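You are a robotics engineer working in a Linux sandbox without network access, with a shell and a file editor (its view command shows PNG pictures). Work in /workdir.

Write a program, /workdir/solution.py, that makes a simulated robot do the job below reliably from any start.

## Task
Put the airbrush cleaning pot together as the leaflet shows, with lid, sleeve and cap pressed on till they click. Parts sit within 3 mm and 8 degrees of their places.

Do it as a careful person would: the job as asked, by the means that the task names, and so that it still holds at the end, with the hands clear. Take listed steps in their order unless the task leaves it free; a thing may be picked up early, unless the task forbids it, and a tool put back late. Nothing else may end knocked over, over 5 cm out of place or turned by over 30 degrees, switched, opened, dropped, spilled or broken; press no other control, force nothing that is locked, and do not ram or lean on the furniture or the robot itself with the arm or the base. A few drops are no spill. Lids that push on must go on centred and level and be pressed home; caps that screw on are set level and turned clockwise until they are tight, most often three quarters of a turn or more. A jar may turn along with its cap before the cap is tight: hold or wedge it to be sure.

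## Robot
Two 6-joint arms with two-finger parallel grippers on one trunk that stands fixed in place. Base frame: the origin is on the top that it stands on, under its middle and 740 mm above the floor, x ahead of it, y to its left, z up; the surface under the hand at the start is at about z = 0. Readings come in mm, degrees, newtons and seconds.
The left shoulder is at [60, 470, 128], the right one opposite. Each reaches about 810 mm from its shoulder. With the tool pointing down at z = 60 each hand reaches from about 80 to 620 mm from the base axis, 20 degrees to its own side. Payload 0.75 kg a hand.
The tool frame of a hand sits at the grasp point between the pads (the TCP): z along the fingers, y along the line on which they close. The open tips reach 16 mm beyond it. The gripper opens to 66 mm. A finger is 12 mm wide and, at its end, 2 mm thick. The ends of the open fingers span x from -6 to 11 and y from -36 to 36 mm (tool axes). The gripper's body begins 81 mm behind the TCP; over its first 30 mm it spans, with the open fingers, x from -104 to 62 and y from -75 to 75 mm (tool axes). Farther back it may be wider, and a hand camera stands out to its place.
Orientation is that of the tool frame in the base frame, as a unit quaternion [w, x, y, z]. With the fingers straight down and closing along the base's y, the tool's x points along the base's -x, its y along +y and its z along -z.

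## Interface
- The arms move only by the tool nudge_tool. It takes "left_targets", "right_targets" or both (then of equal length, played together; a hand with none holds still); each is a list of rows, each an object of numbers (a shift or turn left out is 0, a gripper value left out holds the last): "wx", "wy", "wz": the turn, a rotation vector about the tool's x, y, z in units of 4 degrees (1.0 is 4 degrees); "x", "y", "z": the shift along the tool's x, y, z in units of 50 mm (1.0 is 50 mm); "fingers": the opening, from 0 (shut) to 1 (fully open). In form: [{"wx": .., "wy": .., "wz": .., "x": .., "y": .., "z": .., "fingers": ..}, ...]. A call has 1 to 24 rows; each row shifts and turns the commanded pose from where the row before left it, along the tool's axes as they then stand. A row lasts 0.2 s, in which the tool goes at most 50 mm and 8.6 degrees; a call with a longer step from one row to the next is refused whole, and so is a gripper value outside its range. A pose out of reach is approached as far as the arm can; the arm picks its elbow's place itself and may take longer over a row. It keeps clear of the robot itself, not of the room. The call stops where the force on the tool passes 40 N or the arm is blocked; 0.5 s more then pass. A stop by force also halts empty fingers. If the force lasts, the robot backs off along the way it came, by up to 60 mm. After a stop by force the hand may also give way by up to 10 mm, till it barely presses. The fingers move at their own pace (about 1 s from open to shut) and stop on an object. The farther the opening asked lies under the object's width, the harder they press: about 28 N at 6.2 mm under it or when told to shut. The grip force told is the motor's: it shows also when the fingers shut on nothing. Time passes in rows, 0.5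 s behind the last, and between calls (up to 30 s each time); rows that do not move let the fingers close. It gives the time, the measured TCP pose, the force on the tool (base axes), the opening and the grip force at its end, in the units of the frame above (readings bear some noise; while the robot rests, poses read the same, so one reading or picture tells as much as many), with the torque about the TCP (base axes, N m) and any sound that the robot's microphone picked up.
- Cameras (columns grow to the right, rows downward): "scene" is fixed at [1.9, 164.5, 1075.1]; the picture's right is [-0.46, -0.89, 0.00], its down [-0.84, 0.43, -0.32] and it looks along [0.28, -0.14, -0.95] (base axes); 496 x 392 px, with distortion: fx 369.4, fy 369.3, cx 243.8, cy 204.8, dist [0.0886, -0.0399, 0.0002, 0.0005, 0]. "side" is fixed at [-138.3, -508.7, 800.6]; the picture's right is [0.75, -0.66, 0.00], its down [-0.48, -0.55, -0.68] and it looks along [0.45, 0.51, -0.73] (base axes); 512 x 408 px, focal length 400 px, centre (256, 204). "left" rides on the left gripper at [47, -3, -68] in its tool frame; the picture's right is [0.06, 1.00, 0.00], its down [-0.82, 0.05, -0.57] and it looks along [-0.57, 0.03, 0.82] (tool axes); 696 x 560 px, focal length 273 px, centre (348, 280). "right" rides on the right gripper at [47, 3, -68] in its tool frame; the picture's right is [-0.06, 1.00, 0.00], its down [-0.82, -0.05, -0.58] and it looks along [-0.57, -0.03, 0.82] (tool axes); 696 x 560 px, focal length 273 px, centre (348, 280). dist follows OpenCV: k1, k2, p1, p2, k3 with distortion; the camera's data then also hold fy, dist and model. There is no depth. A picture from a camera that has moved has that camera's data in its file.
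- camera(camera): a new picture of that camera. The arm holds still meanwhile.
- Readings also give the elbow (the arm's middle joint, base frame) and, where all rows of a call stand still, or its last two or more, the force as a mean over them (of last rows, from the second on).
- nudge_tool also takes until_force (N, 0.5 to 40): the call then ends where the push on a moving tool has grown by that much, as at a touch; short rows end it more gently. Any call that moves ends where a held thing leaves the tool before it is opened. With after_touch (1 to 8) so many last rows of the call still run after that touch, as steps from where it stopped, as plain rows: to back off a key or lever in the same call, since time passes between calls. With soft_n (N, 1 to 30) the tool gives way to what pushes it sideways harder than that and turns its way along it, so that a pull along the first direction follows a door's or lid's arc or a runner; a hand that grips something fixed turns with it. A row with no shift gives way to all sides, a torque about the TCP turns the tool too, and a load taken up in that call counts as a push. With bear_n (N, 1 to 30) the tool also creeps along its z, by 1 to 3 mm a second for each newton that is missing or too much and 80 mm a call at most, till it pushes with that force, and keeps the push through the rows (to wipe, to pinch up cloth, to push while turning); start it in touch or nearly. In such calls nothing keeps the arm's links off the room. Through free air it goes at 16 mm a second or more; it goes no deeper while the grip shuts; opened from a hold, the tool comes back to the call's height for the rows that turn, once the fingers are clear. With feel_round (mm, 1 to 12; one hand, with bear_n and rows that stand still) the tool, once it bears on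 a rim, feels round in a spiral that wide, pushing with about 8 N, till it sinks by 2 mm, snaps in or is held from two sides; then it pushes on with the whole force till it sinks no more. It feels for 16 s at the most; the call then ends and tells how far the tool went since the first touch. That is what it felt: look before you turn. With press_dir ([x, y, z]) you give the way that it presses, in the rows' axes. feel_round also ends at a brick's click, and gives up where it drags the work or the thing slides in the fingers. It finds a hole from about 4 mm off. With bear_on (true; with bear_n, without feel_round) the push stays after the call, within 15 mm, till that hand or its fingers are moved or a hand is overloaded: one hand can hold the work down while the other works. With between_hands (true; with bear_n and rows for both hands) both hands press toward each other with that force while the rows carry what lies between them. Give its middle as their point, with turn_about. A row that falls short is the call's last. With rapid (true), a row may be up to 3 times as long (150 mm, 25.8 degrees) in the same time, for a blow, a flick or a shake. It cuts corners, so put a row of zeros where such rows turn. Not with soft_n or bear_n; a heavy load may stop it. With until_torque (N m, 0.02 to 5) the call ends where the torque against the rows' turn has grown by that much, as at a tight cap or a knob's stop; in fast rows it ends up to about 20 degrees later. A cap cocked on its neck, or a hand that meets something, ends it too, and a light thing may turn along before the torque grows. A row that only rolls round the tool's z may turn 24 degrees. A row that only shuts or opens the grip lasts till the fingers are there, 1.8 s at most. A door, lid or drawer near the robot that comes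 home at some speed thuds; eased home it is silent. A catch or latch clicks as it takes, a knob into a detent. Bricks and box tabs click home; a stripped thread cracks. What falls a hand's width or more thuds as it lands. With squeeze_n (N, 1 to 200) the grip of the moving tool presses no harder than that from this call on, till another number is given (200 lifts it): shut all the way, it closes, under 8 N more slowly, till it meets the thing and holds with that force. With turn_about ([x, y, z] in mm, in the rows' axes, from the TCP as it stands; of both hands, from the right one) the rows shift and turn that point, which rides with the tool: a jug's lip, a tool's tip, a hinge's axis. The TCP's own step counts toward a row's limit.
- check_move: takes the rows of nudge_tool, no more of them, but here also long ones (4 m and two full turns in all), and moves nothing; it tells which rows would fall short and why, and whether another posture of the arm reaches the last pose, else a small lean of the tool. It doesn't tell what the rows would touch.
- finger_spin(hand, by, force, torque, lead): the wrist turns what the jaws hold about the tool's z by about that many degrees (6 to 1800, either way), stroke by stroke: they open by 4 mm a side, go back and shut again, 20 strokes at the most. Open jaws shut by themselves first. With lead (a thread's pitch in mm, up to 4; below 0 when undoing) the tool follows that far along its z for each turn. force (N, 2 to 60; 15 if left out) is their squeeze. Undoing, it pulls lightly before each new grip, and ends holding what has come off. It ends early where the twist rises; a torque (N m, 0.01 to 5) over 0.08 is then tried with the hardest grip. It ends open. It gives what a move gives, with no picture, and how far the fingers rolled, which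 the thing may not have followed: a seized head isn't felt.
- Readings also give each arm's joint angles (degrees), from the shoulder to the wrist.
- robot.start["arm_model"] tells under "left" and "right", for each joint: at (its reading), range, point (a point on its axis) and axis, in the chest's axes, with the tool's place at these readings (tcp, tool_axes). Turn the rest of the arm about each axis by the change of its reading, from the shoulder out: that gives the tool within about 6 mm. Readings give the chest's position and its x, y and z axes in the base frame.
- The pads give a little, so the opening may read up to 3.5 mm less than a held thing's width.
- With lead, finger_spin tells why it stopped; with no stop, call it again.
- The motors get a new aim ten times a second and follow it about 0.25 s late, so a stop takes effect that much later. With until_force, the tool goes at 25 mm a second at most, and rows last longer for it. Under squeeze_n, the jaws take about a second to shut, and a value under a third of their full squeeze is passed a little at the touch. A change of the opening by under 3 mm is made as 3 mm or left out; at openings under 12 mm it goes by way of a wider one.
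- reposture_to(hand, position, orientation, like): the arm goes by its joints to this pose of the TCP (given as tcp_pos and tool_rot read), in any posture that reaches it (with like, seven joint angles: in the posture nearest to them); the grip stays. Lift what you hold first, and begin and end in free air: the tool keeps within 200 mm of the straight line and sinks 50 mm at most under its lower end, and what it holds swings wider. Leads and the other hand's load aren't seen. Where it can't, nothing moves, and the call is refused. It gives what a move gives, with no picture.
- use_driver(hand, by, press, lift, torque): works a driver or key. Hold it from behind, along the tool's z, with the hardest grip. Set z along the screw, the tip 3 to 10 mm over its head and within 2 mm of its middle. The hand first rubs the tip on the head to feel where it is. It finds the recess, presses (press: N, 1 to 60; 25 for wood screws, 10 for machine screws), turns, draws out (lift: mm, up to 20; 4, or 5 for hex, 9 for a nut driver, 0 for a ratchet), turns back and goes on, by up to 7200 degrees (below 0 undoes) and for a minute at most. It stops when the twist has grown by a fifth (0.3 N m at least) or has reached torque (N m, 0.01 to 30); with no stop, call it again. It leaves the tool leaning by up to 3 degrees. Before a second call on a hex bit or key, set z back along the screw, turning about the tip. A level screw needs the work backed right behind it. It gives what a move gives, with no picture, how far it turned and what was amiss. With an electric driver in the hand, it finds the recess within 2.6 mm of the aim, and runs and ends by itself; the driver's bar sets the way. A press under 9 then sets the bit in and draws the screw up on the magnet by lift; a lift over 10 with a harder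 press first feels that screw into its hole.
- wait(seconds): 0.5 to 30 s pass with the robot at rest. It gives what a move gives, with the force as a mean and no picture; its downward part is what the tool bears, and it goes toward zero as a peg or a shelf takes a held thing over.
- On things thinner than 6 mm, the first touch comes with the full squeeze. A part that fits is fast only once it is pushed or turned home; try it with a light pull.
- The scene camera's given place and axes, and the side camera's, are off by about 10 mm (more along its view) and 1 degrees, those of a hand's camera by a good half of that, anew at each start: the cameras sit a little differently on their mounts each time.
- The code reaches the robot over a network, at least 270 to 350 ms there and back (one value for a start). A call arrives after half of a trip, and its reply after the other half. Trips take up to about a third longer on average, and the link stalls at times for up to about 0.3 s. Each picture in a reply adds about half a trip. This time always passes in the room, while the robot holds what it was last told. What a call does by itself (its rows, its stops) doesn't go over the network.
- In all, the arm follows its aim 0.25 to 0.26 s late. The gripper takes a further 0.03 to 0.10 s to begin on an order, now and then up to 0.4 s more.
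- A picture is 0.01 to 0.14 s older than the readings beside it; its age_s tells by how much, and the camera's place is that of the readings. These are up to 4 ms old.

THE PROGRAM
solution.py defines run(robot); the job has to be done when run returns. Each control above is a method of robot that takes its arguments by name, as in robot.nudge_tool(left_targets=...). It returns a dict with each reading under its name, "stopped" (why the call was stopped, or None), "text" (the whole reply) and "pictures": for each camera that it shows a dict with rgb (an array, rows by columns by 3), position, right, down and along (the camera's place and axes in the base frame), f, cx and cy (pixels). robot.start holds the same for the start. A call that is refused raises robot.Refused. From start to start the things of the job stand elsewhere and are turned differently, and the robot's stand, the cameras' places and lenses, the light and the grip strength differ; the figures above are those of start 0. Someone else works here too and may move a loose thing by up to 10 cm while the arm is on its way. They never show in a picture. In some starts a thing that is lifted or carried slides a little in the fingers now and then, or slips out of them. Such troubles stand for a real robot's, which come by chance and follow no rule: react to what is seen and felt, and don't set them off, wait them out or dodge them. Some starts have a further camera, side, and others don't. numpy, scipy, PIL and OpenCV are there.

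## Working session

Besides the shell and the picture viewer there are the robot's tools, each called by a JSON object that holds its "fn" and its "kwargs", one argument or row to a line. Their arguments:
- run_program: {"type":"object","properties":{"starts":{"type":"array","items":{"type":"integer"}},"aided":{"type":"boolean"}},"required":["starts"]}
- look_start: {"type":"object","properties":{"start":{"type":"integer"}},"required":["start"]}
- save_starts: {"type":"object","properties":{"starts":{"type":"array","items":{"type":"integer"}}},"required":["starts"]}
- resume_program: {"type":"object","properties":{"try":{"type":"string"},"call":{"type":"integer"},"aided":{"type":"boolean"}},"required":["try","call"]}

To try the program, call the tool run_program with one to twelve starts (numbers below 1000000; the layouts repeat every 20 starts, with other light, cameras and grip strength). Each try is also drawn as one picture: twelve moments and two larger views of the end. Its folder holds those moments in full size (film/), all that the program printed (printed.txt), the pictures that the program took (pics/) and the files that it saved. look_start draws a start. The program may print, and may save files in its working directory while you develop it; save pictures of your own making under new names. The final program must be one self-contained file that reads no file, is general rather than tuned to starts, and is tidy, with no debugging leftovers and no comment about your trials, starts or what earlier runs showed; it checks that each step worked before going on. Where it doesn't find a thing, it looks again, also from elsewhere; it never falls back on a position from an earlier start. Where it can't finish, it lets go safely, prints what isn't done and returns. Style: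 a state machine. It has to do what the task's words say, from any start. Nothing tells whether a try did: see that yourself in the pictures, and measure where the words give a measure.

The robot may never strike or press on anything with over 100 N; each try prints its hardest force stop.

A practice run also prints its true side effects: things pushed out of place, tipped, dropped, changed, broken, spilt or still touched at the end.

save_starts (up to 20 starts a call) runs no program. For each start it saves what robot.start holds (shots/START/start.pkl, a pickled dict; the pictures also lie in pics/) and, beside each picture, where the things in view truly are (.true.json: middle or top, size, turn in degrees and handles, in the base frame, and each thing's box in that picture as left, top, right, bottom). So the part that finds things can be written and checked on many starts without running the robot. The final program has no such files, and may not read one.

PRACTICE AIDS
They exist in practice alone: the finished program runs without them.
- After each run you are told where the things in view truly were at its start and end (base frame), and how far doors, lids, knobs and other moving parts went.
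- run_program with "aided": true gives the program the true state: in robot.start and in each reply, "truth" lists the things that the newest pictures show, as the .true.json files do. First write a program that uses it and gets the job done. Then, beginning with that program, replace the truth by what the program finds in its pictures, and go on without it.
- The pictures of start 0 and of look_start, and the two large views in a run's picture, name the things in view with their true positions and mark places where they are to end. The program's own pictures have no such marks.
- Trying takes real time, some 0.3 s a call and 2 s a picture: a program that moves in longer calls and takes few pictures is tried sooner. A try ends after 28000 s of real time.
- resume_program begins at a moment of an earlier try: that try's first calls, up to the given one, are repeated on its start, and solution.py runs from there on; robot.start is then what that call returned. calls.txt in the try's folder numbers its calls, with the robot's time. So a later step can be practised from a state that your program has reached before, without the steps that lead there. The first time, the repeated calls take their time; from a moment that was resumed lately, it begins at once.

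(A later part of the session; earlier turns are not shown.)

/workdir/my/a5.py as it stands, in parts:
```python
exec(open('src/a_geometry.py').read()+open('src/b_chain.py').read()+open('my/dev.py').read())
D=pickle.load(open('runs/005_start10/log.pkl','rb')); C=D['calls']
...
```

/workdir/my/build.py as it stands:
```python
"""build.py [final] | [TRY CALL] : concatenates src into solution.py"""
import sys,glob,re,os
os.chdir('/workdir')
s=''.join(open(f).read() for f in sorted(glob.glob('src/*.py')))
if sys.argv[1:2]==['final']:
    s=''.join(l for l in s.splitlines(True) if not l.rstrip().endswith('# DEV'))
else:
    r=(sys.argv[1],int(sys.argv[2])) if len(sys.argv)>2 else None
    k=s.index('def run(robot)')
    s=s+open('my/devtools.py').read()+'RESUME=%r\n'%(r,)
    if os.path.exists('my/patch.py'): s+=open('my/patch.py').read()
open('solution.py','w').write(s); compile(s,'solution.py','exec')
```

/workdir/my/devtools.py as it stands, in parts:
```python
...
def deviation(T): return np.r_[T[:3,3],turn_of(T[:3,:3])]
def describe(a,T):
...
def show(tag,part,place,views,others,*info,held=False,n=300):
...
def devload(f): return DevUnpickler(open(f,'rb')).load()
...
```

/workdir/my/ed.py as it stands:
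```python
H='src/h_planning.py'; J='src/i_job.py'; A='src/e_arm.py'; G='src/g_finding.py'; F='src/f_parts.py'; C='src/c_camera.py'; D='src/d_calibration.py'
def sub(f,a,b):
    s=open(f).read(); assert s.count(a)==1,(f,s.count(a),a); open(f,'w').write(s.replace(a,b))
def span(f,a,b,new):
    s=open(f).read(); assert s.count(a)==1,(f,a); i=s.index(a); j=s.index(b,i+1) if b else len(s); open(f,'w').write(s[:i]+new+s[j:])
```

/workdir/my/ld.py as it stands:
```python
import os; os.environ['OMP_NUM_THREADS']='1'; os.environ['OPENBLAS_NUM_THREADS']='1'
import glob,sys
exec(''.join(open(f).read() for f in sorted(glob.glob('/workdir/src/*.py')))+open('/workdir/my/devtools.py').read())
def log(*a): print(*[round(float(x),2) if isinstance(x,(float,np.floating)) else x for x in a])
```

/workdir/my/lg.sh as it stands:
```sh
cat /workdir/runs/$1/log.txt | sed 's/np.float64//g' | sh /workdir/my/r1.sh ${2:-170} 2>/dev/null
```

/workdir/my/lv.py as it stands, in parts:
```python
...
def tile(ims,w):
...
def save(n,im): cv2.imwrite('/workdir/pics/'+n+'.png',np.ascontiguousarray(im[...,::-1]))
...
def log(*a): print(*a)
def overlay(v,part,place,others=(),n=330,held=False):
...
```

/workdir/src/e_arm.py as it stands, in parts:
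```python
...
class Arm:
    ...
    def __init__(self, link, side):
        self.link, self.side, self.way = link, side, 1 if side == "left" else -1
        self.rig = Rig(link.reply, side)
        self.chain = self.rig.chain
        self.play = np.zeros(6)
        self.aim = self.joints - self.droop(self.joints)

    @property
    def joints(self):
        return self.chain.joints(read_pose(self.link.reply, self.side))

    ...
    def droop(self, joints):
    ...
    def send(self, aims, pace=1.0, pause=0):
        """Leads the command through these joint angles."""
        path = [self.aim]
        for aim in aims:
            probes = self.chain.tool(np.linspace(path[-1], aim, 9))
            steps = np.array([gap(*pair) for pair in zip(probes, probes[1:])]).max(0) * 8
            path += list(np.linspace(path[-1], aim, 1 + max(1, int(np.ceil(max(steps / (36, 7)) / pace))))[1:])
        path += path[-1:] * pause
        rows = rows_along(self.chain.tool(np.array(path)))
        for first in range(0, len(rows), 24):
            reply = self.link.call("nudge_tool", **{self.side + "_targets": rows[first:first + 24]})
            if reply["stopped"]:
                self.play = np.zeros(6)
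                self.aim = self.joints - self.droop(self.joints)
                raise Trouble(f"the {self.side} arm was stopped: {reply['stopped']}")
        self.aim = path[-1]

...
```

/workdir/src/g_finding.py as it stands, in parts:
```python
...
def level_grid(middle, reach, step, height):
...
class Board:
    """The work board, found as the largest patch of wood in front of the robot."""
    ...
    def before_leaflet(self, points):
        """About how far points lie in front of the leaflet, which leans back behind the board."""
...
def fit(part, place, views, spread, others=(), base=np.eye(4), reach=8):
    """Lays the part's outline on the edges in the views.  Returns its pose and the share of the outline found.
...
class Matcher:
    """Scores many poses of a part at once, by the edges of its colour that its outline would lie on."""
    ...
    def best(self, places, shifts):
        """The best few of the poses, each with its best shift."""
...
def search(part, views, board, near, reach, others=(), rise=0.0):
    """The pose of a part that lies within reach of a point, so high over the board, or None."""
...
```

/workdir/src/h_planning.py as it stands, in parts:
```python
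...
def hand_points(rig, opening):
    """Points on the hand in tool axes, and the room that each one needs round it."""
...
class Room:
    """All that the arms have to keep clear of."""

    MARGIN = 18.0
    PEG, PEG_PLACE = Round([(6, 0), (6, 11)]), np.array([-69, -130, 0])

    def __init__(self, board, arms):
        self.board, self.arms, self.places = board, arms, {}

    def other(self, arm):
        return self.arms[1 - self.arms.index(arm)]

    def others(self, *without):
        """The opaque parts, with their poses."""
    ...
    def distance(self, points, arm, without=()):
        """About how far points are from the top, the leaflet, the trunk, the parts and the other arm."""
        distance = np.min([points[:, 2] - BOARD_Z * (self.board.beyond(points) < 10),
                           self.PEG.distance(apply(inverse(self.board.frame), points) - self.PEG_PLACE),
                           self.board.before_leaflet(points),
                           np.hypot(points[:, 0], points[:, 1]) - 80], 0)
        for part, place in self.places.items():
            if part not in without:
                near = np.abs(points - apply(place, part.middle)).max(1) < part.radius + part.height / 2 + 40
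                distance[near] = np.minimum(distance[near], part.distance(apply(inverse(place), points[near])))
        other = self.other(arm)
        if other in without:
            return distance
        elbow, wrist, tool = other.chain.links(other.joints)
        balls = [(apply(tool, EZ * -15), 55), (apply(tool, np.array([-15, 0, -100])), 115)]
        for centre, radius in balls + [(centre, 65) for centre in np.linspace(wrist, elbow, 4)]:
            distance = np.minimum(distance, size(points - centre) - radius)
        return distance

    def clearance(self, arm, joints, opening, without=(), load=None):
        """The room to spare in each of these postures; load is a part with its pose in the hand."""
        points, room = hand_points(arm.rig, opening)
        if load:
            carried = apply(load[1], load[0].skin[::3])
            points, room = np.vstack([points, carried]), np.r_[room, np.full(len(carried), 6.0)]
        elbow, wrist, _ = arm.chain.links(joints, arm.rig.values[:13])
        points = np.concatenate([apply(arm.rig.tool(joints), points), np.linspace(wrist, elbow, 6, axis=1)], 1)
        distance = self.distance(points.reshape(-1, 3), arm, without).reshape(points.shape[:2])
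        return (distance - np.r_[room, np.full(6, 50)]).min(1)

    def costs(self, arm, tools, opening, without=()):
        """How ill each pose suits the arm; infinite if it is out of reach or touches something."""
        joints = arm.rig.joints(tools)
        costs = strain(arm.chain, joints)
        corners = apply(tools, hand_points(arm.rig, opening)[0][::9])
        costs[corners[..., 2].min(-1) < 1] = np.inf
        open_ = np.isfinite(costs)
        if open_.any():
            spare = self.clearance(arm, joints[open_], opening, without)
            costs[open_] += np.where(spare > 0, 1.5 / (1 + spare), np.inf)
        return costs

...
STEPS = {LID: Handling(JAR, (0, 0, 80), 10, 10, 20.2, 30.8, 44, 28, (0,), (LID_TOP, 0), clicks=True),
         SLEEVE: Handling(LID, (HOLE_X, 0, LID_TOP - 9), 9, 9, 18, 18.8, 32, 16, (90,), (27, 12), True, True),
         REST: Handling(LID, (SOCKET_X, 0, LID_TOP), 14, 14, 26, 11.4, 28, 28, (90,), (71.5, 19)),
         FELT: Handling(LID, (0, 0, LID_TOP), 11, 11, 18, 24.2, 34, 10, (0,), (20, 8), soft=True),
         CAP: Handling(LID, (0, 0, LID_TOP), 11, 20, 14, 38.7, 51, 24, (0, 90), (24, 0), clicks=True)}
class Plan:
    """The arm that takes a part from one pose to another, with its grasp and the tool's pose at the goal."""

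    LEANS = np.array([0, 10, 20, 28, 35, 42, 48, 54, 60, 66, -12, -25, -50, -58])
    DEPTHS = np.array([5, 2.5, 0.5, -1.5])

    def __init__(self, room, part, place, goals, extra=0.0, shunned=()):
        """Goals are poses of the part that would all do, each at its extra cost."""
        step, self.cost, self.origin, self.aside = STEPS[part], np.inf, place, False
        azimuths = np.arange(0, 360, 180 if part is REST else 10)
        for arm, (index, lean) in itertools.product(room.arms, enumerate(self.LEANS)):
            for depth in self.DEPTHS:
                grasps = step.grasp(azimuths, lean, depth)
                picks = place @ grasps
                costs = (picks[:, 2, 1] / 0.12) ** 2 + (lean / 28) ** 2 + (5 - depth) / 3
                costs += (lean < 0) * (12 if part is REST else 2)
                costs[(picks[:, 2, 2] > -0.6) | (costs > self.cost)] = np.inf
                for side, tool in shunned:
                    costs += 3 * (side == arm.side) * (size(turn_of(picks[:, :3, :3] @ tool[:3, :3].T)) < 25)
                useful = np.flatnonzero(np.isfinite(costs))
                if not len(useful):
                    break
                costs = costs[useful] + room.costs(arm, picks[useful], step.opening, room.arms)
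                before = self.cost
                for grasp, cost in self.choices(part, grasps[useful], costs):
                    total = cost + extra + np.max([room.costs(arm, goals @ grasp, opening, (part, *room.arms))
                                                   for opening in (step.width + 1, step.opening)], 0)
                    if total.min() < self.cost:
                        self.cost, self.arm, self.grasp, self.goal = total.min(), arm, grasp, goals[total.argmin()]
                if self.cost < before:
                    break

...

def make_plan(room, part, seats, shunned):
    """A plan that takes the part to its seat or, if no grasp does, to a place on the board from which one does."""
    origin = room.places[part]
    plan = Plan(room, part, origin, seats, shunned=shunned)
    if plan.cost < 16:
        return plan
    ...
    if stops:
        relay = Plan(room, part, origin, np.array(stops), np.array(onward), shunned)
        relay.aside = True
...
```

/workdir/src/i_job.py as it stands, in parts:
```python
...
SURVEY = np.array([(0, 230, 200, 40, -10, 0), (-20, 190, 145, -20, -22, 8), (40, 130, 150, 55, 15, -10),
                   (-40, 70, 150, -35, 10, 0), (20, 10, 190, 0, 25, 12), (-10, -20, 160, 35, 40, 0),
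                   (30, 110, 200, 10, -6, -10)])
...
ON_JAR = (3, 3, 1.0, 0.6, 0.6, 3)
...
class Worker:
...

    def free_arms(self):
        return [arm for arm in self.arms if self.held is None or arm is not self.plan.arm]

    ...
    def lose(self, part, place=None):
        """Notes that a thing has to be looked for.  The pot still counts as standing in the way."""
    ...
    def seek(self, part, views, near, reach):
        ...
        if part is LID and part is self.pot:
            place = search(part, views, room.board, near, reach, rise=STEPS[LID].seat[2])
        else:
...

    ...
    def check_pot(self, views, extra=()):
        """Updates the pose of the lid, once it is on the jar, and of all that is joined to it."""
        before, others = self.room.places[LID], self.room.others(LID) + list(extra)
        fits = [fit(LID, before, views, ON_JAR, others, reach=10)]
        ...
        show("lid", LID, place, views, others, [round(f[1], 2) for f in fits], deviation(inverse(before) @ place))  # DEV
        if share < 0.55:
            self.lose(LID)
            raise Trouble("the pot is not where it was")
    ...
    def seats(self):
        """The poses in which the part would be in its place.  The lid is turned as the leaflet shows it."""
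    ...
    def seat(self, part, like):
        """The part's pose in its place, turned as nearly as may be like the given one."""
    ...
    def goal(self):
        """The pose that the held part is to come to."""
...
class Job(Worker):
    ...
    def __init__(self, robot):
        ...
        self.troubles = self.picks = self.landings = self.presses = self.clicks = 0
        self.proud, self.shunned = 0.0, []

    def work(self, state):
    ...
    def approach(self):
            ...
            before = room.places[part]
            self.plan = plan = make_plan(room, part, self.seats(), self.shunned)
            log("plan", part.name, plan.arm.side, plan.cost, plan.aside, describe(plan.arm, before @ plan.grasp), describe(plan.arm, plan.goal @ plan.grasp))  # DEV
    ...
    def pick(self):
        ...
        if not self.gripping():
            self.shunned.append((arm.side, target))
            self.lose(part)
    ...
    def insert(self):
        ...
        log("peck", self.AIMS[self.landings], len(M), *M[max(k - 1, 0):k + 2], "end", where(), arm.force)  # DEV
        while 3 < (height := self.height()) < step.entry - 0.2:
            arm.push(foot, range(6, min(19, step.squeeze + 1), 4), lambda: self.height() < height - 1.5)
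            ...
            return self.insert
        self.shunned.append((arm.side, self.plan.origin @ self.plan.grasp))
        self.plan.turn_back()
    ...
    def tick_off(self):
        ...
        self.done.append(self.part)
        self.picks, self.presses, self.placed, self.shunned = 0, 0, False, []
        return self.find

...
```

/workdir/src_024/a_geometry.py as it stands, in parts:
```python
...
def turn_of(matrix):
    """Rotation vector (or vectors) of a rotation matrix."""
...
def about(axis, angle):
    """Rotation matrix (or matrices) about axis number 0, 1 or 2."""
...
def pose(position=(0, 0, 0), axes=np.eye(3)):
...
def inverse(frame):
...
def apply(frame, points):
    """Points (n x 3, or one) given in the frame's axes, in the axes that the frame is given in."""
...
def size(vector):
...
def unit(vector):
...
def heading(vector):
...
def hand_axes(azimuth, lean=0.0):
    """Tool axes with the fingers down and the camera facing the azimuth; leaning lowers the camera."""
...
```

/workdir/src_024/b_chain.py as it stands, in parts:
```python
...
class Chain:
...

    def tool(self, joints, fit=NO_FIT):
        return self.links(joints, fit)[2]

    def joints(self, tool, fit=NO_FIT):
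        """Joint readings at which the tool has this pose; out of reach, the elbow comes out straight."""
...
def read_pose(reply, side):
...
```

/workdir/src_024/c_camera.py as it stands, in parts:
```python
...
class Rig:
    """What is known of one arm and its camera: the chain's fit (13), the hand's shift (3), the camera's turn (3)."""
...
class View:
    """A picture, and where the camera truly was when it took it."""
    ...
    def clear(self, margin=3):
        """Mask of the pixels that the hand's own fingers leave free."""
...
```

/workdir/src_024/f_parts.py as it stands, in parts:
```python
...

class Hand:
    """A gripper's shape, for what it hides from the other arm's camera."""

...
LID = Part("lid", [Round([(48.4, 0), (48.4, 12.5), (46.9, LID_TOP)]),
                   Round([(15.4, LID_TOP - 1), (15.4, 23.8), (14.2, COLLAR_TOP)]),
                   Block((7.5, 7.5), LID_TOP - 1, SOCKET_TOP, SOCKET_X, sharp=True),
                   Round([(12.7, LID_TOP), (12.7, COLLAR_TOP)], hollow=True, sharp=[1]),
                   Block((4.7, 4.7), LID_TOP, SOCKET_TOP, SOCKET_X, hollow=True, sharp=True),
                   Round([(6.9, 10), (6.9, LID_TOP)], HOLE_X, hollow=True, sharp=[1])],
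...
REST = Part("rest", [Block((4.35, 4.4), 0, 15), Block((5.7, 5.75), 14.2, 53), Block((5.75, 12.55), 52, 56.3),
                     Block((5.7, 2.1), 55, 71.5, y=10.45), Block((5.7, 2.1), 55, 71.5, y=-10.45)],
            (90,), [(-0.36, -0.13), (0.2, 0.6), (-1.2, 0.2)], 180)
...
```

View /workdir/pics/g1.png

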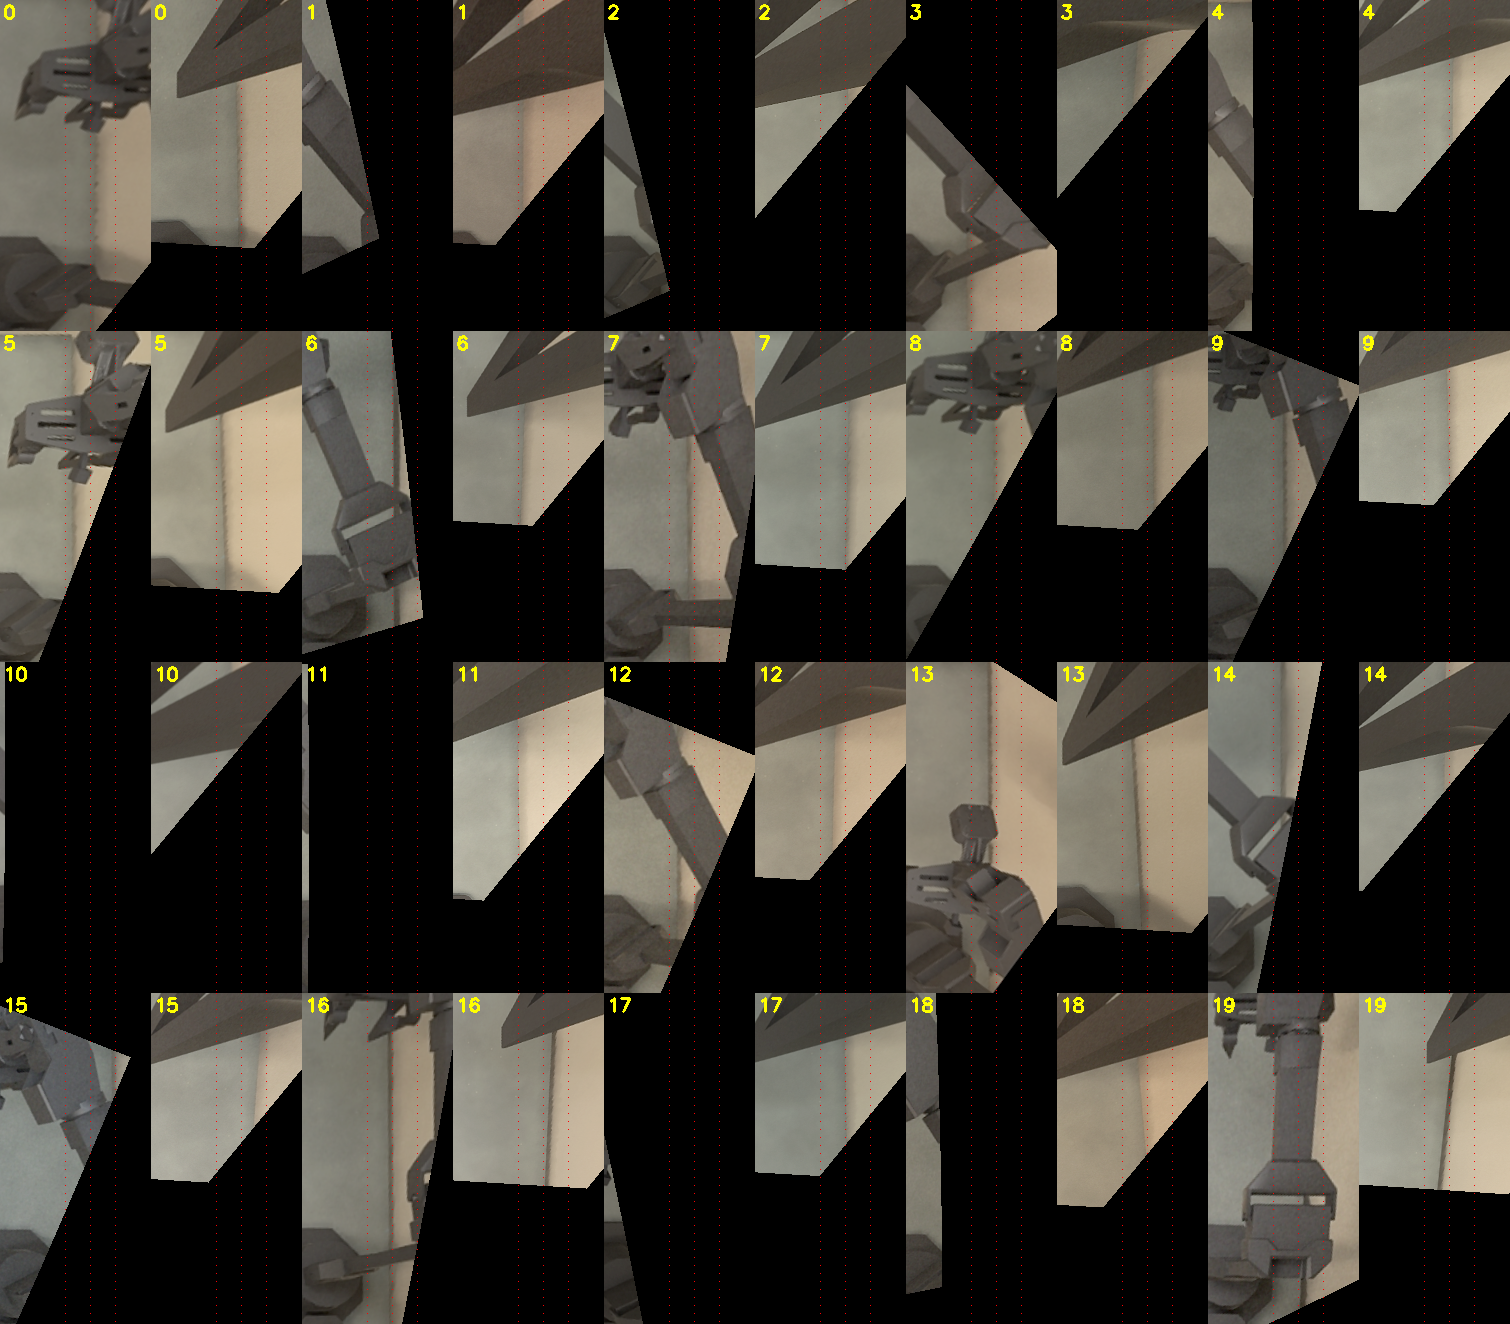

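```bash
cd /workdir; cp -r src src_027; python - <<'E'
exec(open('my/ed.py').read())
B='src/b_chain.py'
sub(B,'''    def tool(self, joints, fit=NO_FIT):
''','''    def corner(self, joints):
        """The bend of the upper arm, which swings out backward when the hand comes near the shoulder."""
        upward = (about(2, joints[..., 0]) @ about(1, joints[..., 1]))[..., 2]
        return self.shoulder + upward * self.upper * np.cos(np.radians(self.crook))

    def tool(self, joints, fit=NO_FIT):
''')
sub(H,'''    MARGIN = 18.0
''','''    MARGIN, HALF_WIDTH = 18.0, 600.0
''')
sub(H,'''from the top, the leaflet, the trunk, the parts and the other arm."""''','''from the top, the walls, the leaflet, the trunk, the parts and the other arm."""''')
sub(H,'''                           self.board.before_leaflet(points),
''','''                           self.board.before_leaflet(points), self.HALF_WIDTH - np.abs(points[:, 1]),
''')
sub(H,'''        points = np.concatenate([apply(arm.rig.tool(joints), points), np.linspace(wrist, elbow, 6, axis=1)], 1)
''','''        points = np.concatenate([apply(arm.rig.tool(joints), points), np.linspace(wrist, elbow, 6, axis=1),
                                 arm.chain.corner(joints)[:, None]], 1)
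''')
sub(H,'''np.r_[room, np.full(6, 50)]).min(1)''','''np.r_[room, np.full(6, 50), 25]).min(1)''')
E
cat > my/w2.py <<'E'
exec(open('my/lv.py').read())
for s in range(20):
    st=pickle.load(open(f'shots/{s}/start.pkl','rb'))
    middle=Board([View(st['pictures']['scene'])]).middle
    out=[]
    for side,way in (('left',1),('right',-1)):
        rig=Rig(st,side); ch=rig.chain
        qs=[ch.joints(read_pose(st,side)),rig.joints(pose((260,410*way,260),hand_axes(-20*way)))]
        for x,y,z,az,lean,roll in SURVEY:
            place=np.array([middle[0]+x,middle[1]+way*y,z])
            qs.append(rig.joints(pose(place,hand_axes(heading(place-ch.shoulder)+way*az,lean)@about(0,way*roll))))
        qs.append(qs[1]); qs=np.array(qs)
        path=np.linspace(qs[:-1],qs[1:],10,axis=1)
        c=np.abs(ch.corner(path)[...,1]).max(1); hp=hand_points(rig,66)[0]
        h=np.abs(apply(ch.tool(path.reshape(-1,6)),hp)[...,1]).max(1).reshape(len(path),-1).max(1)
        out.append((c.round().astype(int).tolist(),int(h[1:].max())))
    print(s,middle.round(),out[1], 'L',max(out[0][0]),out[0][1])
E
python my/w2.py
```

```text
0 [236. -31.  12.] ([516, 521, 509, 446, 455, 455, 438, 421, 515], 488) L 518 488
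1 [365.   3.  12.] ([516, 510, 435, 378, 387, 387, 369, 351, 510], 488) L 511 488
2 [248.  -8.  12.] ([513, 518, 492, 425, 432, 432, 416, 399, 514], 488) L 517 488
3 [267.  59.  12.] ([512, 514, 444, 368, 371, 371, 354, 337, 511], 488) L 515 488
4 [234.  51.  12.] ([512, 517, 463, 384, 385, 385, 370, 352, 513], 488) L 523 488
5 [240.  -3.  12.] ([518, 519, 495, 425, 431, 431, 415, 397, 514], 488) L 519 488
6 [344.  -7.  12.] ([511, 511, 449, 392, 403, 403, 385, 368, 511], 488) L 511 488
7 [224.  19.  12.] ([513, 521, 489, 413, 416, 416, 402, 383, 514], 488) L 523 488
8 [350.  36.  12.] ([510, 510, 425, 360, 367, 367, 347, 331, 510], 488) L 511 488
9 [246.  -5.  12.] ([511, 518, 492, 424, 431, 431, 415, 397, 514], 488) L 518 488
10 [363.   7.  12.] ([512, 510, 434, 376, 385, 385, 366, 349, 510], 488) L 512 488
11 [254.  17.  12.] ([515, 516, 477, 406, 411, 411, 395, 377, 513], 488) L 517 488
12 [267.  11.  12.] ([512, 515, 474, 406, 413, 413, 396, 379, 513], 488) L 515 488
13 [250. -36.  12.] ([522, 518, 504, 444, 455, 455, 438, 422, 514], 488) L 516 488
14 [292. -33.  12.] ([514, 512, 482, 426, 439, 439, 421, 406, 512], 488) L 512 488
15 [291. -35.  12.] ([511, 512, 483, 427, 440, 440, 423, 407, 512], 488) L 512 488
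16 [257.   7.  12.] ([510, 516, 480, 411, 418, 418, 401, 384, 513], 488) L 517 488
17 [349.  15.  12.] ([511, 511, 437, 376, 384, 384, 366, 348, 511], 488) L 511 488
18 [336.   6.  12.] ([512, 511, 446, 386, 395, 395, 377, 360, 511], 488) L 510 488
19 [262. -32.  12.] ([511, 516, 496, 437, 448, 448, 431, 414, 514], 488) L 515 488
```

```bash
cd /workdir; grep -il "left the tool" runs/*/*.txt | head -20; grep -ih "left the tool" runs/*/*.txt | cut -c1-250 | head; for r in runs/02[67]_*; do echo $r $(grep -c "held " $r/log.txt) $(grep -h "held " $r/log.txt | sed 's/np.float64//g' | python -c "
import sys,re
m={}
for l in sys.stdin:
    name=l.split()[2]; v=[float(x) for x in re.findall(r'\[([^\]]*)\]',l)[1].split()]
    a=m.setdefault(name,[0,0]); a[0]=max(a[0],max(map(abs,v[:3]))); a[1]=max(a[1],max(map(abs,v[3:])))
print(*['%s %.1f/%.0f'%(k,*v) for k,v in m.items()])"); done
```

```text
runs/008_start1/log.txt
runs/008_start1/printed.txt
runs/008_start2/log.txt
runs/008_start2/printed.txt
      call 51 {} stopped in row 9 (left hand): the held thing left the tool; the commanded pose is now the measured one ["left joints allow a turn about the tool's z of: [180.0, -170.0]", 'stopped in row 9 (left hand): the held thing left the tool; t
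<run_path>.Trouble: the left arm was stopped: stopped in row 9 (left hand): the held thing left the tool; the commanded pose is now the measured one
      call 49 {} stopped in row 6 (left hand): the held thing left the tool; the commanded pose is now the measured one ["left joints allow a turn about the tool's z of: [180.0, -160.0]", 'stopped in row 6 (left hand): the held thing left the tool; t
<run_path>.Trouble: the left arm was stopped: stopped in row 6 (left hand): the held thing left the tool; the commanded pose is now the measured one
runs/026_start0 19 lid 0.7/0 sleeve 0.7/1 rest 1.7/1 felt 0.8/1 cap 0.6/2
runs/026_start1 20 lid 0.7/0 sleeve 0.9/1 rest 1.7/2 felt 0.9/2
runs/026_start2 23 lid 1.0/0 sleeve 0.7/1 rest 1.2/1 felt 0.6/2 cap 1.2/2
runs/026_start3 23 lid 0.7/1 sleeve 1.6/1 rest 0.9/1 felt 0.9/1 cap 0.9/2
runs/027_start1 19 lid 0.3/0 sleeve 1.8/1 rest 2.4/2 felt 0.7/2 cap 0.8/1
runs/027_start10 37 lid 0.2/1 sleeve 1.1/1 rest 1.4/2 felt 1.0/1 cap 1.6/2
runs/027_start11 15 lid 0.3/0
runs/027_start12 23 lid 0.5/1 sleeve 0.5/0 rest 2.7/2 felt 0.5/2 cap 0.8/4
runs/027_start13 19 lid 0.4/0 sleeve 1.1/5 rest 3.4/9 felt 0.3/1 cap 0.8/3
runs/027_start14 19 lid 0.2/0 sleeve 0.9/1 rest 1.2/2 felt 1.8/3 cap 0.9/3
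runs/027_start4 3 lid 0.2/2
runs/027_start5 19 lid 0.3/0 sleeve 0.9/1 rest 1.5/1 felt 2.3/3 cap 0.4/1
runs/027_start6 35 lid 0.5/1 sleeve 1.2/1 rest 0.7/1 felt 1.0/14 cap 0.7/1
runs/027_start7 21 lid 0.2/0 sleeve 0.8/1 rest 1.8/1 felt 1.4/1 cap 0.4/3
runs/027_start8 19 lid 0.3/0 sleeve 0.7/1 rest 1.4/2 felt 0.9/1 cap 0.6/2
runs/027_start9 23 lid 0.3/3 sleeve 0.6/1 rest 2.0/7 felt 2.1/4 cap 0.8/4
```

```bash
cd /workdir; python - <<'E'
exec(open('my/ed.py').read())
# shunned poses live in the arm
sub(A,'''        self.play = np.zeros(6)
        self.aim = self.joints - self.droop(self.joints)

    @property
    def joints(self):''','''        self.play = np.zeros(6)
        self.aim = self.joints - self.droop(self.joints)
        self.shunned = []  # poses that have led to trouble

    @property
    def joints(self):''')
sub(A,'''            if reply["stopped"]:
                self.play = np.zeros(6)
''','''            if reply["stopped"]:
                self.shunned.append(self.rig.tool(path[-1]))
                self.play = np.zeros(6)
''')
sub(H,'''        costs[corners[..., 2].min(-1) < 1] = np.inf
''','''        costs[corners[..., 2].min(-1) < 1] = np.inf
        for offset in (inverse(tool) @ tools for tool in arm.shunned):
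            costs += 3 * (size(offset[:, :3, 3]) < 60) * (size(turn_of(offset[:, :3, :3])) < 25)
''')
sub(H,'''                for side, tool in shunned:
                    costs += 3 * (side == arm.side) * (size(turn_of(picks[:, :3, :3] @ tool[:3, :3].T)) < 25)
''','')
sub(H,'extra=0.0, shunned=()):','extra=0.0):')
sub(H,'def make_plan(room, part, seats, shunned):','def make_plan(room, part, seats):')
sub(H,'Plan(room, part, origin, seats, shunned=shunned)','Plan(room, part, origin, seats)')
sub(H,'np.array(onward), shunned)','np.array(onward))')
sub(H,'54, 60, 66, -12, -25, -50, -58])','54, 60, 66, -12, -25, -50, -58, 78, 90, 105, 120])')
sub(J,'''        self.proud, self.shunned = 0.0, []
''','''        self.proud = 0.0
''')
sub(J,'self.seats(), self.shunned)','self.seats())')
sub(J,'self.shunned.append((arm.side, target))','arm.shunned.append(target)')
sub(J,'self.shunned.append((arm.side, self.plan.origin @ self.plan.grasp))','arm.shunned.append(self.plan.goal @ self.plan.grasp)')
sub(J,'''        self.picks, self.presses, self.placed, self.shunned = 0, 0, False, []
''','''        self.picks, self.presses, self.placed = 0, 0, False
        for arm in self.arms:
            arm.shunned.clear()
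''')
span(J,'    AIMS = ','\n\n','''    AIMS = [(0, 0), (-0.5, 0), (-0.5, 0.5), (-0.5, 0), (0, 0.5), (-1, 0), (-0.5, -0.5), (0.5, 0), (-1, 0.5), (0, -0.5)] * 2''')
sub(J,'< step.entry - 0.2:','< step.entry + 0.1:')
# assembly
sub(F,'''class Hand:
''','''class Assembly(Part):
    """A part as one shape with the parts that sit in it; the members' poses are given in its axes."""

    def __init__(self, part, members):
        vars(self).update(vars(part))
        self.members = members

    def distance(self, points):
        return np.min([part.distance(apply(inverse(place), points)) for part, place in self.members], 0)

    def outline(self, eye):
        outlines = [np.hstack([apply(place, points), tangents @ place[:3, :3].T]) for part, place in self.members
                    for points, tangents in [part.outline(apply(inverse(place), eye))]]
        edges = np.vstack(outlines)
        rays = edges[:, None, :3] + self.ALONG_RAY * unit(eye - edges[:, :3])[:, None]
        edges = edges[self.distance(rays).min(1) > -0.08]
        return edges[:, :3], edges[:, 3:]


class Hand:
''')
sub(J,'''    def free_arms(self):''','''    def lid(self):
        """The shape by which the lid on the jar is known, and the parts that may hide it."""
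        places = self.room.places
        if REST not in self.done:
            return LID, self.room.others(LID)
        members = [(part, inverse(places[LID]) @ places[part]) for part in self.done]
        return Assembly(LID, members), self.room.others(*self.done)

    def free_arms(self):''')
sub(J,'place = search(part, views, room.board, near, reach, rise=STEPS[LID].seat[2])','place = search(self.lid()[0], views, room.board, near, reach, rise=STEPS[LID].seat[2])')
span(J,'''        before, others = self.room.places[LID], self.room.others(LID) + list(extra)''','''        if share < 0.55:
            self.lose(LID)''','''        before, (lid, others) = self.room.places[LID], self.lid()
        others += extra
        fits = [fit(lid, before, views, ON_JAR, others, reach=10)]
        if fits[0][1] < 0.8:
            turned = before @ pose(axes=about(2, np.arange(-20, 21, 4)))
            for place in Matcher(lid, views, others).best(turned, level_grid((0, 0), 15, 1.5, 0).reshape(-1, 3))[:2]:
                fits.append(fit(lid, place, views, ON_JAR, others))
        place, share = max(fits, key=lambda found: found[1])
        show("lid", lid, place, views, others, [round(f[1], 2) for f in fits], deviation(inverse(before) @ place))  # DEV
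''')
E
cat > my/w3.py <<'E'
exec(open('my/lv.py').read())
import time
# assembly against lid alone on stored check views
ims=[]
for run in sorted(glob.glob('runs/02[67]_*')):
    vs=sorted(glob.glob(run+'/v*.pkl')); out=[]
    for f in vs[-14:]:
        d=devload(f)
        if d['tag']!='lid' or len(d['views'])>1: continue
        oth=d['others']; P=d['place']
        names=[p for p,q in oth if type(p) is Part and size((q[:3,3]-P[:3,3])[:2])<40 and q[2,3]-P[2,3]<16]
        if REST not in names: continue
        A=Assembly(LID,[(LID,np.eye(4))]+[(p,inverse(P)@q) for p,q in oth if p in names])
        o2=[(p,q) for p,q in oth if p not in names]
        t=time.time(); Pa,sa=fit(A,P,d['views'],ON_JAR,o2,reach=10); t=time.time()-t
        Pl,sl=fit(LID,P,d['views'],ON_JAR,oth,reach=10)
        dv=deviation(inverse(Pl)@Pa)
        out.append('%d:%.2f/%.2f %.1f %.1f'%(len(names),sl,sa,size(dv[:3]),dv[5]))
        if sl<.7: ims.append(overlay(d['views'][0],A,Pa,o2))
    print(run[5:],*out,sep=' | ')
print(t)
save('g1',tile(ims[:12],4))
E
python my/w3.py
```

```text
026_start0 | 3:0.94/0.89 0.4 0.1 | 4:0.90/0.85 0.3 5.2 | 4:0.91/0.87 0.7 3.8 | 4:0.98/0.95 0.2 -0.6
026_start1 | 2:0.93/0.96 0.1 -1.2 | 2:0.00/0.00 0.0 0.0 | 2:0.00/0.00 0.0 0.0 | 2:0.96/0.89 0.5 3.4
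026_start2 | 3:0.92/0.80 0.6 3.0 | 4:0.99/0.96 0.5 2.1 | 4:0.95/0.87 0.4 0.2 | 4:0.98/0.95 0.4 -1.6
026_start3 | 3:0.92/0.86 0.1 0.2 | 4:0.93/0.83 0.4 4.0 | 4:0.88/0.90 0.4 3.8 | 4:0.96/0.88 0.5 -0.1
027_start1 | 4:0.62/0.87 0.3 -2.0 | 4:0.98/0.88 0.1 0.1 | 4:0.95/0.93 0.2 0.1 | 4:0.98/0.86 0.1 -0.5 | 4:0.58/0.95 0.9 -0.2 | 4:0.98/0.91 0.2 1.3 | 4:1.00/0.91 0.6 -0.1 | 4:0.98/0.95 0.1 -0.3
027_start10 | 3:0.93/0.90 0.2 3.2 | 4:0.82/0.88 0.6 -0.3 | 4:0.94/0.90 0.5 0.0 | 4:0.85/0.93 0.4 -0.0 | 4:0.99/0.95 0.8 -0.1 | 4:0.96/0.93 0.2 0.3
027_start11
027_start12 | 3:0.94/0.94 0.1 -0.1 | 4:0.98/0.94 0.1 -2.4 | 4:0.92/0.88 0.3 -0.5 | 4:0.98/0.96 0.1 -0.5 | 4:0.98/0.96 0.7 -0.3 | 4:0.97/0.98 0.5 -0.1
027_start13 | 3:0.98/0.99 0.3 -0.2 | 4:1.00/0.98 0.5 -1.5 | 4:1.00/0.95 0.7 -0.4 | 4:0.97/0.97 0.5 -0.2
027_start14 | 3:0.98/0.99 0.1 4.0 | 4:0.94/0.89 0.4 3.8 | 4:0.95/0.91 0.2 2.4 | 4:0.98/0.93 0.6 2.5 | 4:0.99/0.96 0.4 -0.1 | 4:0.91/0.93 0.3 0.1
027_start4
027_start5 | 3:0.96/0.94 0.2 -0.0 | 4:0.96/0.88 0.7 2.2 | 4:0.96/0.93 0.2 0.3 | 4:0.89/0.91 0.7 0.1 | 4:0.90/0.89 0.8 -0.3 | 4:0.87/0.88 0.4 0.1
027_start6 | 3:0.96/0.96 0.3 0.0 | 4:0.95/0.89 0.3 3.1 | 4:0.93/0.91 0.2 0.1 | 4:0.95/0.96 0.4 0.1 | 4:0.97/0.95 0.3 -0.0 | 4:0.89/0.93 0.2 2.3
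027_start7 | 3:0.89/0.89 0.1 -0.9 | 4:0.93/0.95 0.3 -2.3 | 4:0.95/0.91 0.1 -1.7 | 4:0.98/0.98 0.2 -0.3 | 4:0.96/0.97 0.7 -0.5 | 4:0.88/0.94 0.4 -0.9
027_start8 | 3:0.88/0.92 0.3 0.1 | 4:0.99/0.94 0.5 -2.5 | 4:0.89/0.90 0.3 -0.6 | 4:1.00/0.98 0.3 -0.0 | 4:0.98/0.93 0.6 -0.2 | 4:0.89/0.92 0.4 -0.9
027_start9 | 3:1.00/0.99 0.4 0.5 | 4:0.97/0.78 0.7 -3.1 | 4:0.87/0.87 0.2 4.3 | 4:0.96/0.90 0.1 3.6 | 4:0.91/0.86 0.6 3.2 | 4:0.94/0.95 0.1 -2.4
0.12364816665649414
```

View /workdir/pics/g1.png

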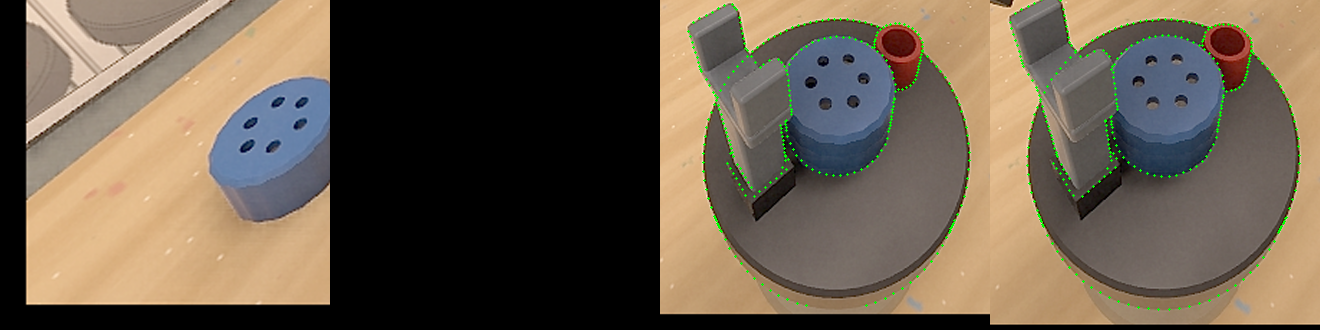

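```bash
cd /workdir; python -c "
import json
for s in (0,5):
    for t in json.load(open(f'shots/{s}/pics/000_scene.true.json')) if True else []: print(t)
" | cut -c1-400 | head -30; for r in runs/027_start{14,9,10,7,8}; do echo $r; grep TRUTH $r/log.txt | sed 's/.*\(lid [^;]*\);.*jar/\1 jar/' | tr '\n' '|'; echo; done
```

```text
time_s
things
time_s
things
runs/027_start14
lid [0.0, 0.0, 50.0] y-90.0 t0 jar [341. -49.  57.]|lid [0.0, 0.0, 49.0] y-89.0 t0 jar [341. -49.  57.]|lid [0.0, 0.0, 49.0] y-91.0 t0 jar [342. -51.  57.]|lid [0.0, 0.0, 49.0] y-91.0 t0 jar [342. -51.  57.]|lid [0.0, 0.0, 49.0] y-90.0 t0 jar [343. -48.  57.]|lid [0.0, 0.0, 49.0] y-93.0 t0 jar [342. -44.  57.]|lid [0.0, 0.0, 49.0] y-93.0 t0 jar [342. -44.  57.]|lid [0.0, 0.0, 49.0] y-93.0 t0 jar [342. -43.  57.]|lid [0.0, 0.0, 49.0] y-93.0 t0 jar [342. -43.  57.]|
runs/027_start9
lid [0.0, 0.0, 50.0] y-87.0 t0 jar [294.  17.  57.]|lid [0.0, 0.0, 49.0] y-87.0 t0 jar [294.  17.  57.]|lid [0.0, 0.0, 49.0] y-90.0 t0 jar [294.  16.  57.]|lid [0.0, 0.0, 49.0] y-90.0 t0 jar [294.  17.  57.]|lid [0.0, 0.0, 49.0] y-90.0 t0 jar [295.  19.  57.]|lid [0.0, 0.0, 49.0] y-90.0 t0 jar [294.  19.  57.]|lid [0.0, 0.0, 49.0] y-90.0 t0 jar [295.  19.  57.]|lid [0.0, 0.0, 49.0] y-89.0 t0 jar [294.  19.  57.]|lid [0.0, 0.0, 49.0] y-89.0 t0 jar [294.  19.  57.]|lid [0.0, 0.0, 49.0] y-89.0 t0 jar [294.  19.  57.]|
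runs/027_start10
lid [0.0, 0.0, 50.0] y-88.0 t0 jar [361. -18.  57.]|lid [0.0, 0.0, 49.0] y-88.0 t0 jar [361. -18.  57.]|lid [0.0, 0.0, 49.0] y-88.0 t0 jar [361. -19.  57.]|lid [0.0, 0.0, 49.0] y-88.0 t0 jar [361. -18.  57.]|lid [0.0, 0.0, 49.0] y-90.0 t0 jar [363. -17.  57.]|lid [0.0, 0.0, 49.0] y-93.0 t0 jar [361. -14.  57.]|lid [0.0, 0.0, 49.0] y-93.0 t0 jar [360. -14.  57.]|lid [0.0, 0.0, 49.0] y-93.0 t0 jar [360. -14.  57.]|lid [0.0, 0.0, 49.0] y-93.0 t0 jar [360. -14.  57.]|
runs/027_start7
lid [0.0, 0.0, 50.0] y-86.0 t0 jar [191. -47.  57.]|lid [0.0, 0.0, 49.0] y-86.0 t0 jar [191. -47.  57.]|lid [0.0, 0.0, 49.0] y-86.0 t0 jar [191. -46.  57.]|lid [0.0, 0.0, 49.0] y-86.0 t0 jar [191. -46.  57.]|lid [0.0, 0.0, 49.0] y-84.0 t0 jar [190. -47.  57.]|lid [0.0, 0.0, 49.0] y-84.0 t0 jar [190. -47.  57.]|lid [0.0, 0.0, 49.0] y-83.0 t0 jar [190. -48.  57.]|lid [0.0, 0.0, 49.0] y-83.0 t0 jar [190. -48.  57.]|lid [0.0, 0.0, 49.0] y-83.0 t0 jar [190. -48.  57.]|
runs/027_start8
lid [0.0, 0.0, 50.0] y-94.0 t0 jar [326.   1.  57.]|lid [0.0, 0.0, 49.0] y-94.0 t0 jar [326.   1.  57.]|lid [0.0, 0.0, 49.0] y-94.0 t0 jar [326.   1.  57.]|lid [0.0, 0.0, 49.0] y-94.0 t0 jar [326.   2.  57.]|lid [0.0, 0.0, 49.0] y-90.0 t0 jar [326.   4.  57.]|lid [0.0, 0.0, 49.0] y-90.0 t0 jar [326.   4.  57.]|lid [0.0, 0.0, 49.0] y-90.0 t0 jar [326.   4.  57.]|lid [0.0, 0.0, 49.0] y-90.0 t0 jar [326.   4.  57.]|lid [0.0, 0.0, 49.0] y-90.0 t0 jar [326.   4.  57.]|
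```

View /workdir/start0/pics/000_scene.png

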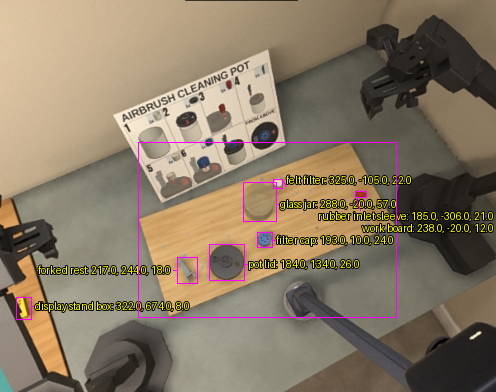

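```bash
cd /workdir; sed -i "s/out.append('%d:%.2f\/%.2f %.1f %.1f'%(len(names),sl,sa,size(dv\[:3\]),dv\[5\]))/out.append('%.1f\/%.1f'%(heading(Pl[:3,0]),heading(Pa[:3,0])))/; s/runs\/02\[67\]_\*/runs\/027_*/" my/w3.py; python my/w3.py; for r in runs/027_*; do echo -n "$r "; grep TRUTH $r/log.txt | sed 's/.*lid [^y]*y\([^ ]*\) t0; sl.*/\1/' | tail -5| cut -c1-8 | tr '\n' ' '; echo; done
```

```text
027_start1 | -89.6/-91.6 | -91.0/-90.9 | -89.9/-89.7 | -89.9/-90.3 | -89.2/-89.5 | -90.0/-88.7 | -90.0/-90.1 | -89.8/-90.1
027_start10 | -95.9/-92.6 | -92.9/-93.3 | -92.6/-92.6 | -93.0/-93.0 | -92.8/-92.9 | -93.2/-92.9
027_start11
027_start12 | -83.7/-83.8 | -83.5/-86.0 | -83.2/-83.7 | -83.6/-84.1 | -83.6/-84.0 | -83.2/-83.3
027_start13 | -89.6/-89.7 | -89.5/-91.0 | -89.7/-90.1 | -89.6/-89.8
027_start14 | -97.3/-93.3 | -96.1/-92.2 | -96.1/-93.7 | -93.3/-90.8 | -93.5/-93.6 | -91.8/-91.7
027_start4
027_start5 | -90.8/-90.8 | -91.0/-88.8 | -90.9/-90.6 | -90.8/-90.7 | -91.1/-91.4 | -90.9/-90.9
027_start6 | -89.5/-89.5 | -88.8/-85.7 | -89.1/-89.1 | -88.9/-88.8 | -89.2/-89.2 | -91.0/-88.7
027_start7 | -82.4/-83.3 | -80.2/-82.5 | -82.3/-84.0 | -81.9/-82.2 | -82.2/-82.7 | -77.0/-77.9
027_start8 | -90.5/-90.4 | -90.6/-93.0 | -90.5/-91.1 | -90.6/-90.6 | -90.5/-90.7 | -85.3/-86.1
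027_start9 | -89.6/-89.1 | -88.8/-91.9 | -97.2/-92.9 | -92.0/-88.5 | -86.3/-83.2 | -87.1/-89.5
0.12343358993530273
runs/027_start1 -90.0 -90.0 -90.0 -90.0 -90.0 
runs/027_start10 -90.0 -93.0 -93.0 -93.0 -93.0 
runs/027_start11    TRUTH 
runs/027_start12 -84.0 -84.0 -84.0 -84.0 -84.0 
runs/027_start13 -90.0 -90.0 -90.0 -90.0 -90.0 
runs/027_start14 -90.0 -93.0 -93.0 -93.0 -93.0 
runs/027_start4    TRUTH    TRUTH    TRUTH 
runs/027_start5 -90.0 -90.0 -90.0 -90.0 -90.0 
runs/027_start6 -89.0 -89.0 -89.0 -89.0 -89.0 
runs/027_start7 -84.0 -84.0 -83.0 -83.0 -83.0 
runs/027_start8 -90.0 -90.0 -90.0 -90.0 -90.0 
runs/027_start9 -90.0 -90.0 -89.0 -89.0 -89.0 
```

```bash
cd /workdir; sed 's/np.float64//g' runs/027_start4/log.txt | grep -v "search\|push" | cut -c1-200 | sed -n '20,45p'; cat > my/w4.py <<'E'
exec(open('my/lv.py').read())
import time,re
run=sys.argv[1]; name=sys.argv[2]
k=int(re.search(r'== approach %s call (\d+)'%name,open(run+'/log.txt').read()).group(1))
job,_=devload(run+'/k%d.pkl'%k)
for a in job.arms: a.shunned=[]
room=job.room
for p,q in room.places.items(): print(p.name,q[:3,3],q[:3,2])
t=time.time(); plan=make_plan(room,job.part,job.seats())
print(time.time()-t,plan.arm.side,plan.cost,plan.aside,describe(plan.arm,room.places[job.part]@plan.grasp),describe(plan.arm,plan.goal@plan.grasp),plan.goal[:3,3],plan.goal[:3,2])
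E
python my/w4.py runs/027_start4 sleeve
```

```text
peck (0, 0) 8 [-1.4  -2.12 12.31] [-1.4  -1.32 10.4 ] [-0.9  -0.81  9.1 ] end [-0.16 -0.14 -0.25 -0.19  0.36  0.1 ] [  6.1 -13.8   3.4]
== release lid call 72 t 149.0
== check lid call 77 t 159.8
   8 sits lid [(0.94), (0.94), (0.94)] [ 0.29  0.34 -0.43 -0.28 -0.03 -0.13]
   TRUTH lid [0.0, 0.0, 50.0] y-91.0 t0; jar [251.  -7.  57.]
== press lid call 80 t 163.7
press left lean  8 bend 58 q4    0 q5  74 q6   14 |
   9 lid lid [(0.92)] [-0.03 -0.2  -0.43 -0.01 -0.04  0.04]
touch [-0.04 -0.55  0.83] [-2.8  7.9  2.6]
      call 103 {} None ['heard: snap']
pressed [-1.22  1.47  0.11] [-3.4  6.9 -3.5]
== check lid call 105 t 200.1
   10 sits lid [(0.97), (0.97), (0.42)] [ 0.11  0.15 -0.86 -0.02  0.01  0.21]
   TRUTH lid [0.0, 0.0, 49.0] y-91.0 t0; jar [251.  -7.  57.]
== tick_off lid call 108 t 204.1
== find lid call 108 t 204.1
== approach sleeve call 108 t 204.1
TROUBLE Trouble('no grasp takes the sleeve to its place') 
== recover sleeve call 108 t 204.1
== find sleeve call 109 t 211.9
== approach sleeve call 109 t 211.9
TROUBLE Trouble('no grasp takes the sleeve to its place') 
== recover sleeve call 109 t 211.9
== find sleeve call 110 t 218.7
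== approach sleeve call 110 t 218.7
TROUBLE Trouble('no grasp takes the sleeve to its place') 
jar [252.52  -6.57  11.7 ] [ 0. -0.  1.]
sleeve [ 172.14 -148.     21.02] [0.41 0.91 0.  ]
rest [234.32 299.36  17.78] [-0.96 -0.29  0.  ]
felt [ 306.11 -164.68   12.05] [0. 0. 1.]
cap [ 350.49 -106.29   11.67] [-0. -0.  1.]
lid [252.59  -6.58  91.7 ] [ 0. -0.  1.]
8.447387933731079 right 20.109478705125014 True lean  0 bend103 q4   -2 q5  55 q6    6 | lean  0 bend119 q4   -2 q5  51 q6   32 | [ 182.59 -224.82   21.4 ] [0.87 0.5  0.  ]
```

```bash
cd /workdir; python my/build.py
```

```text
(no output)
```

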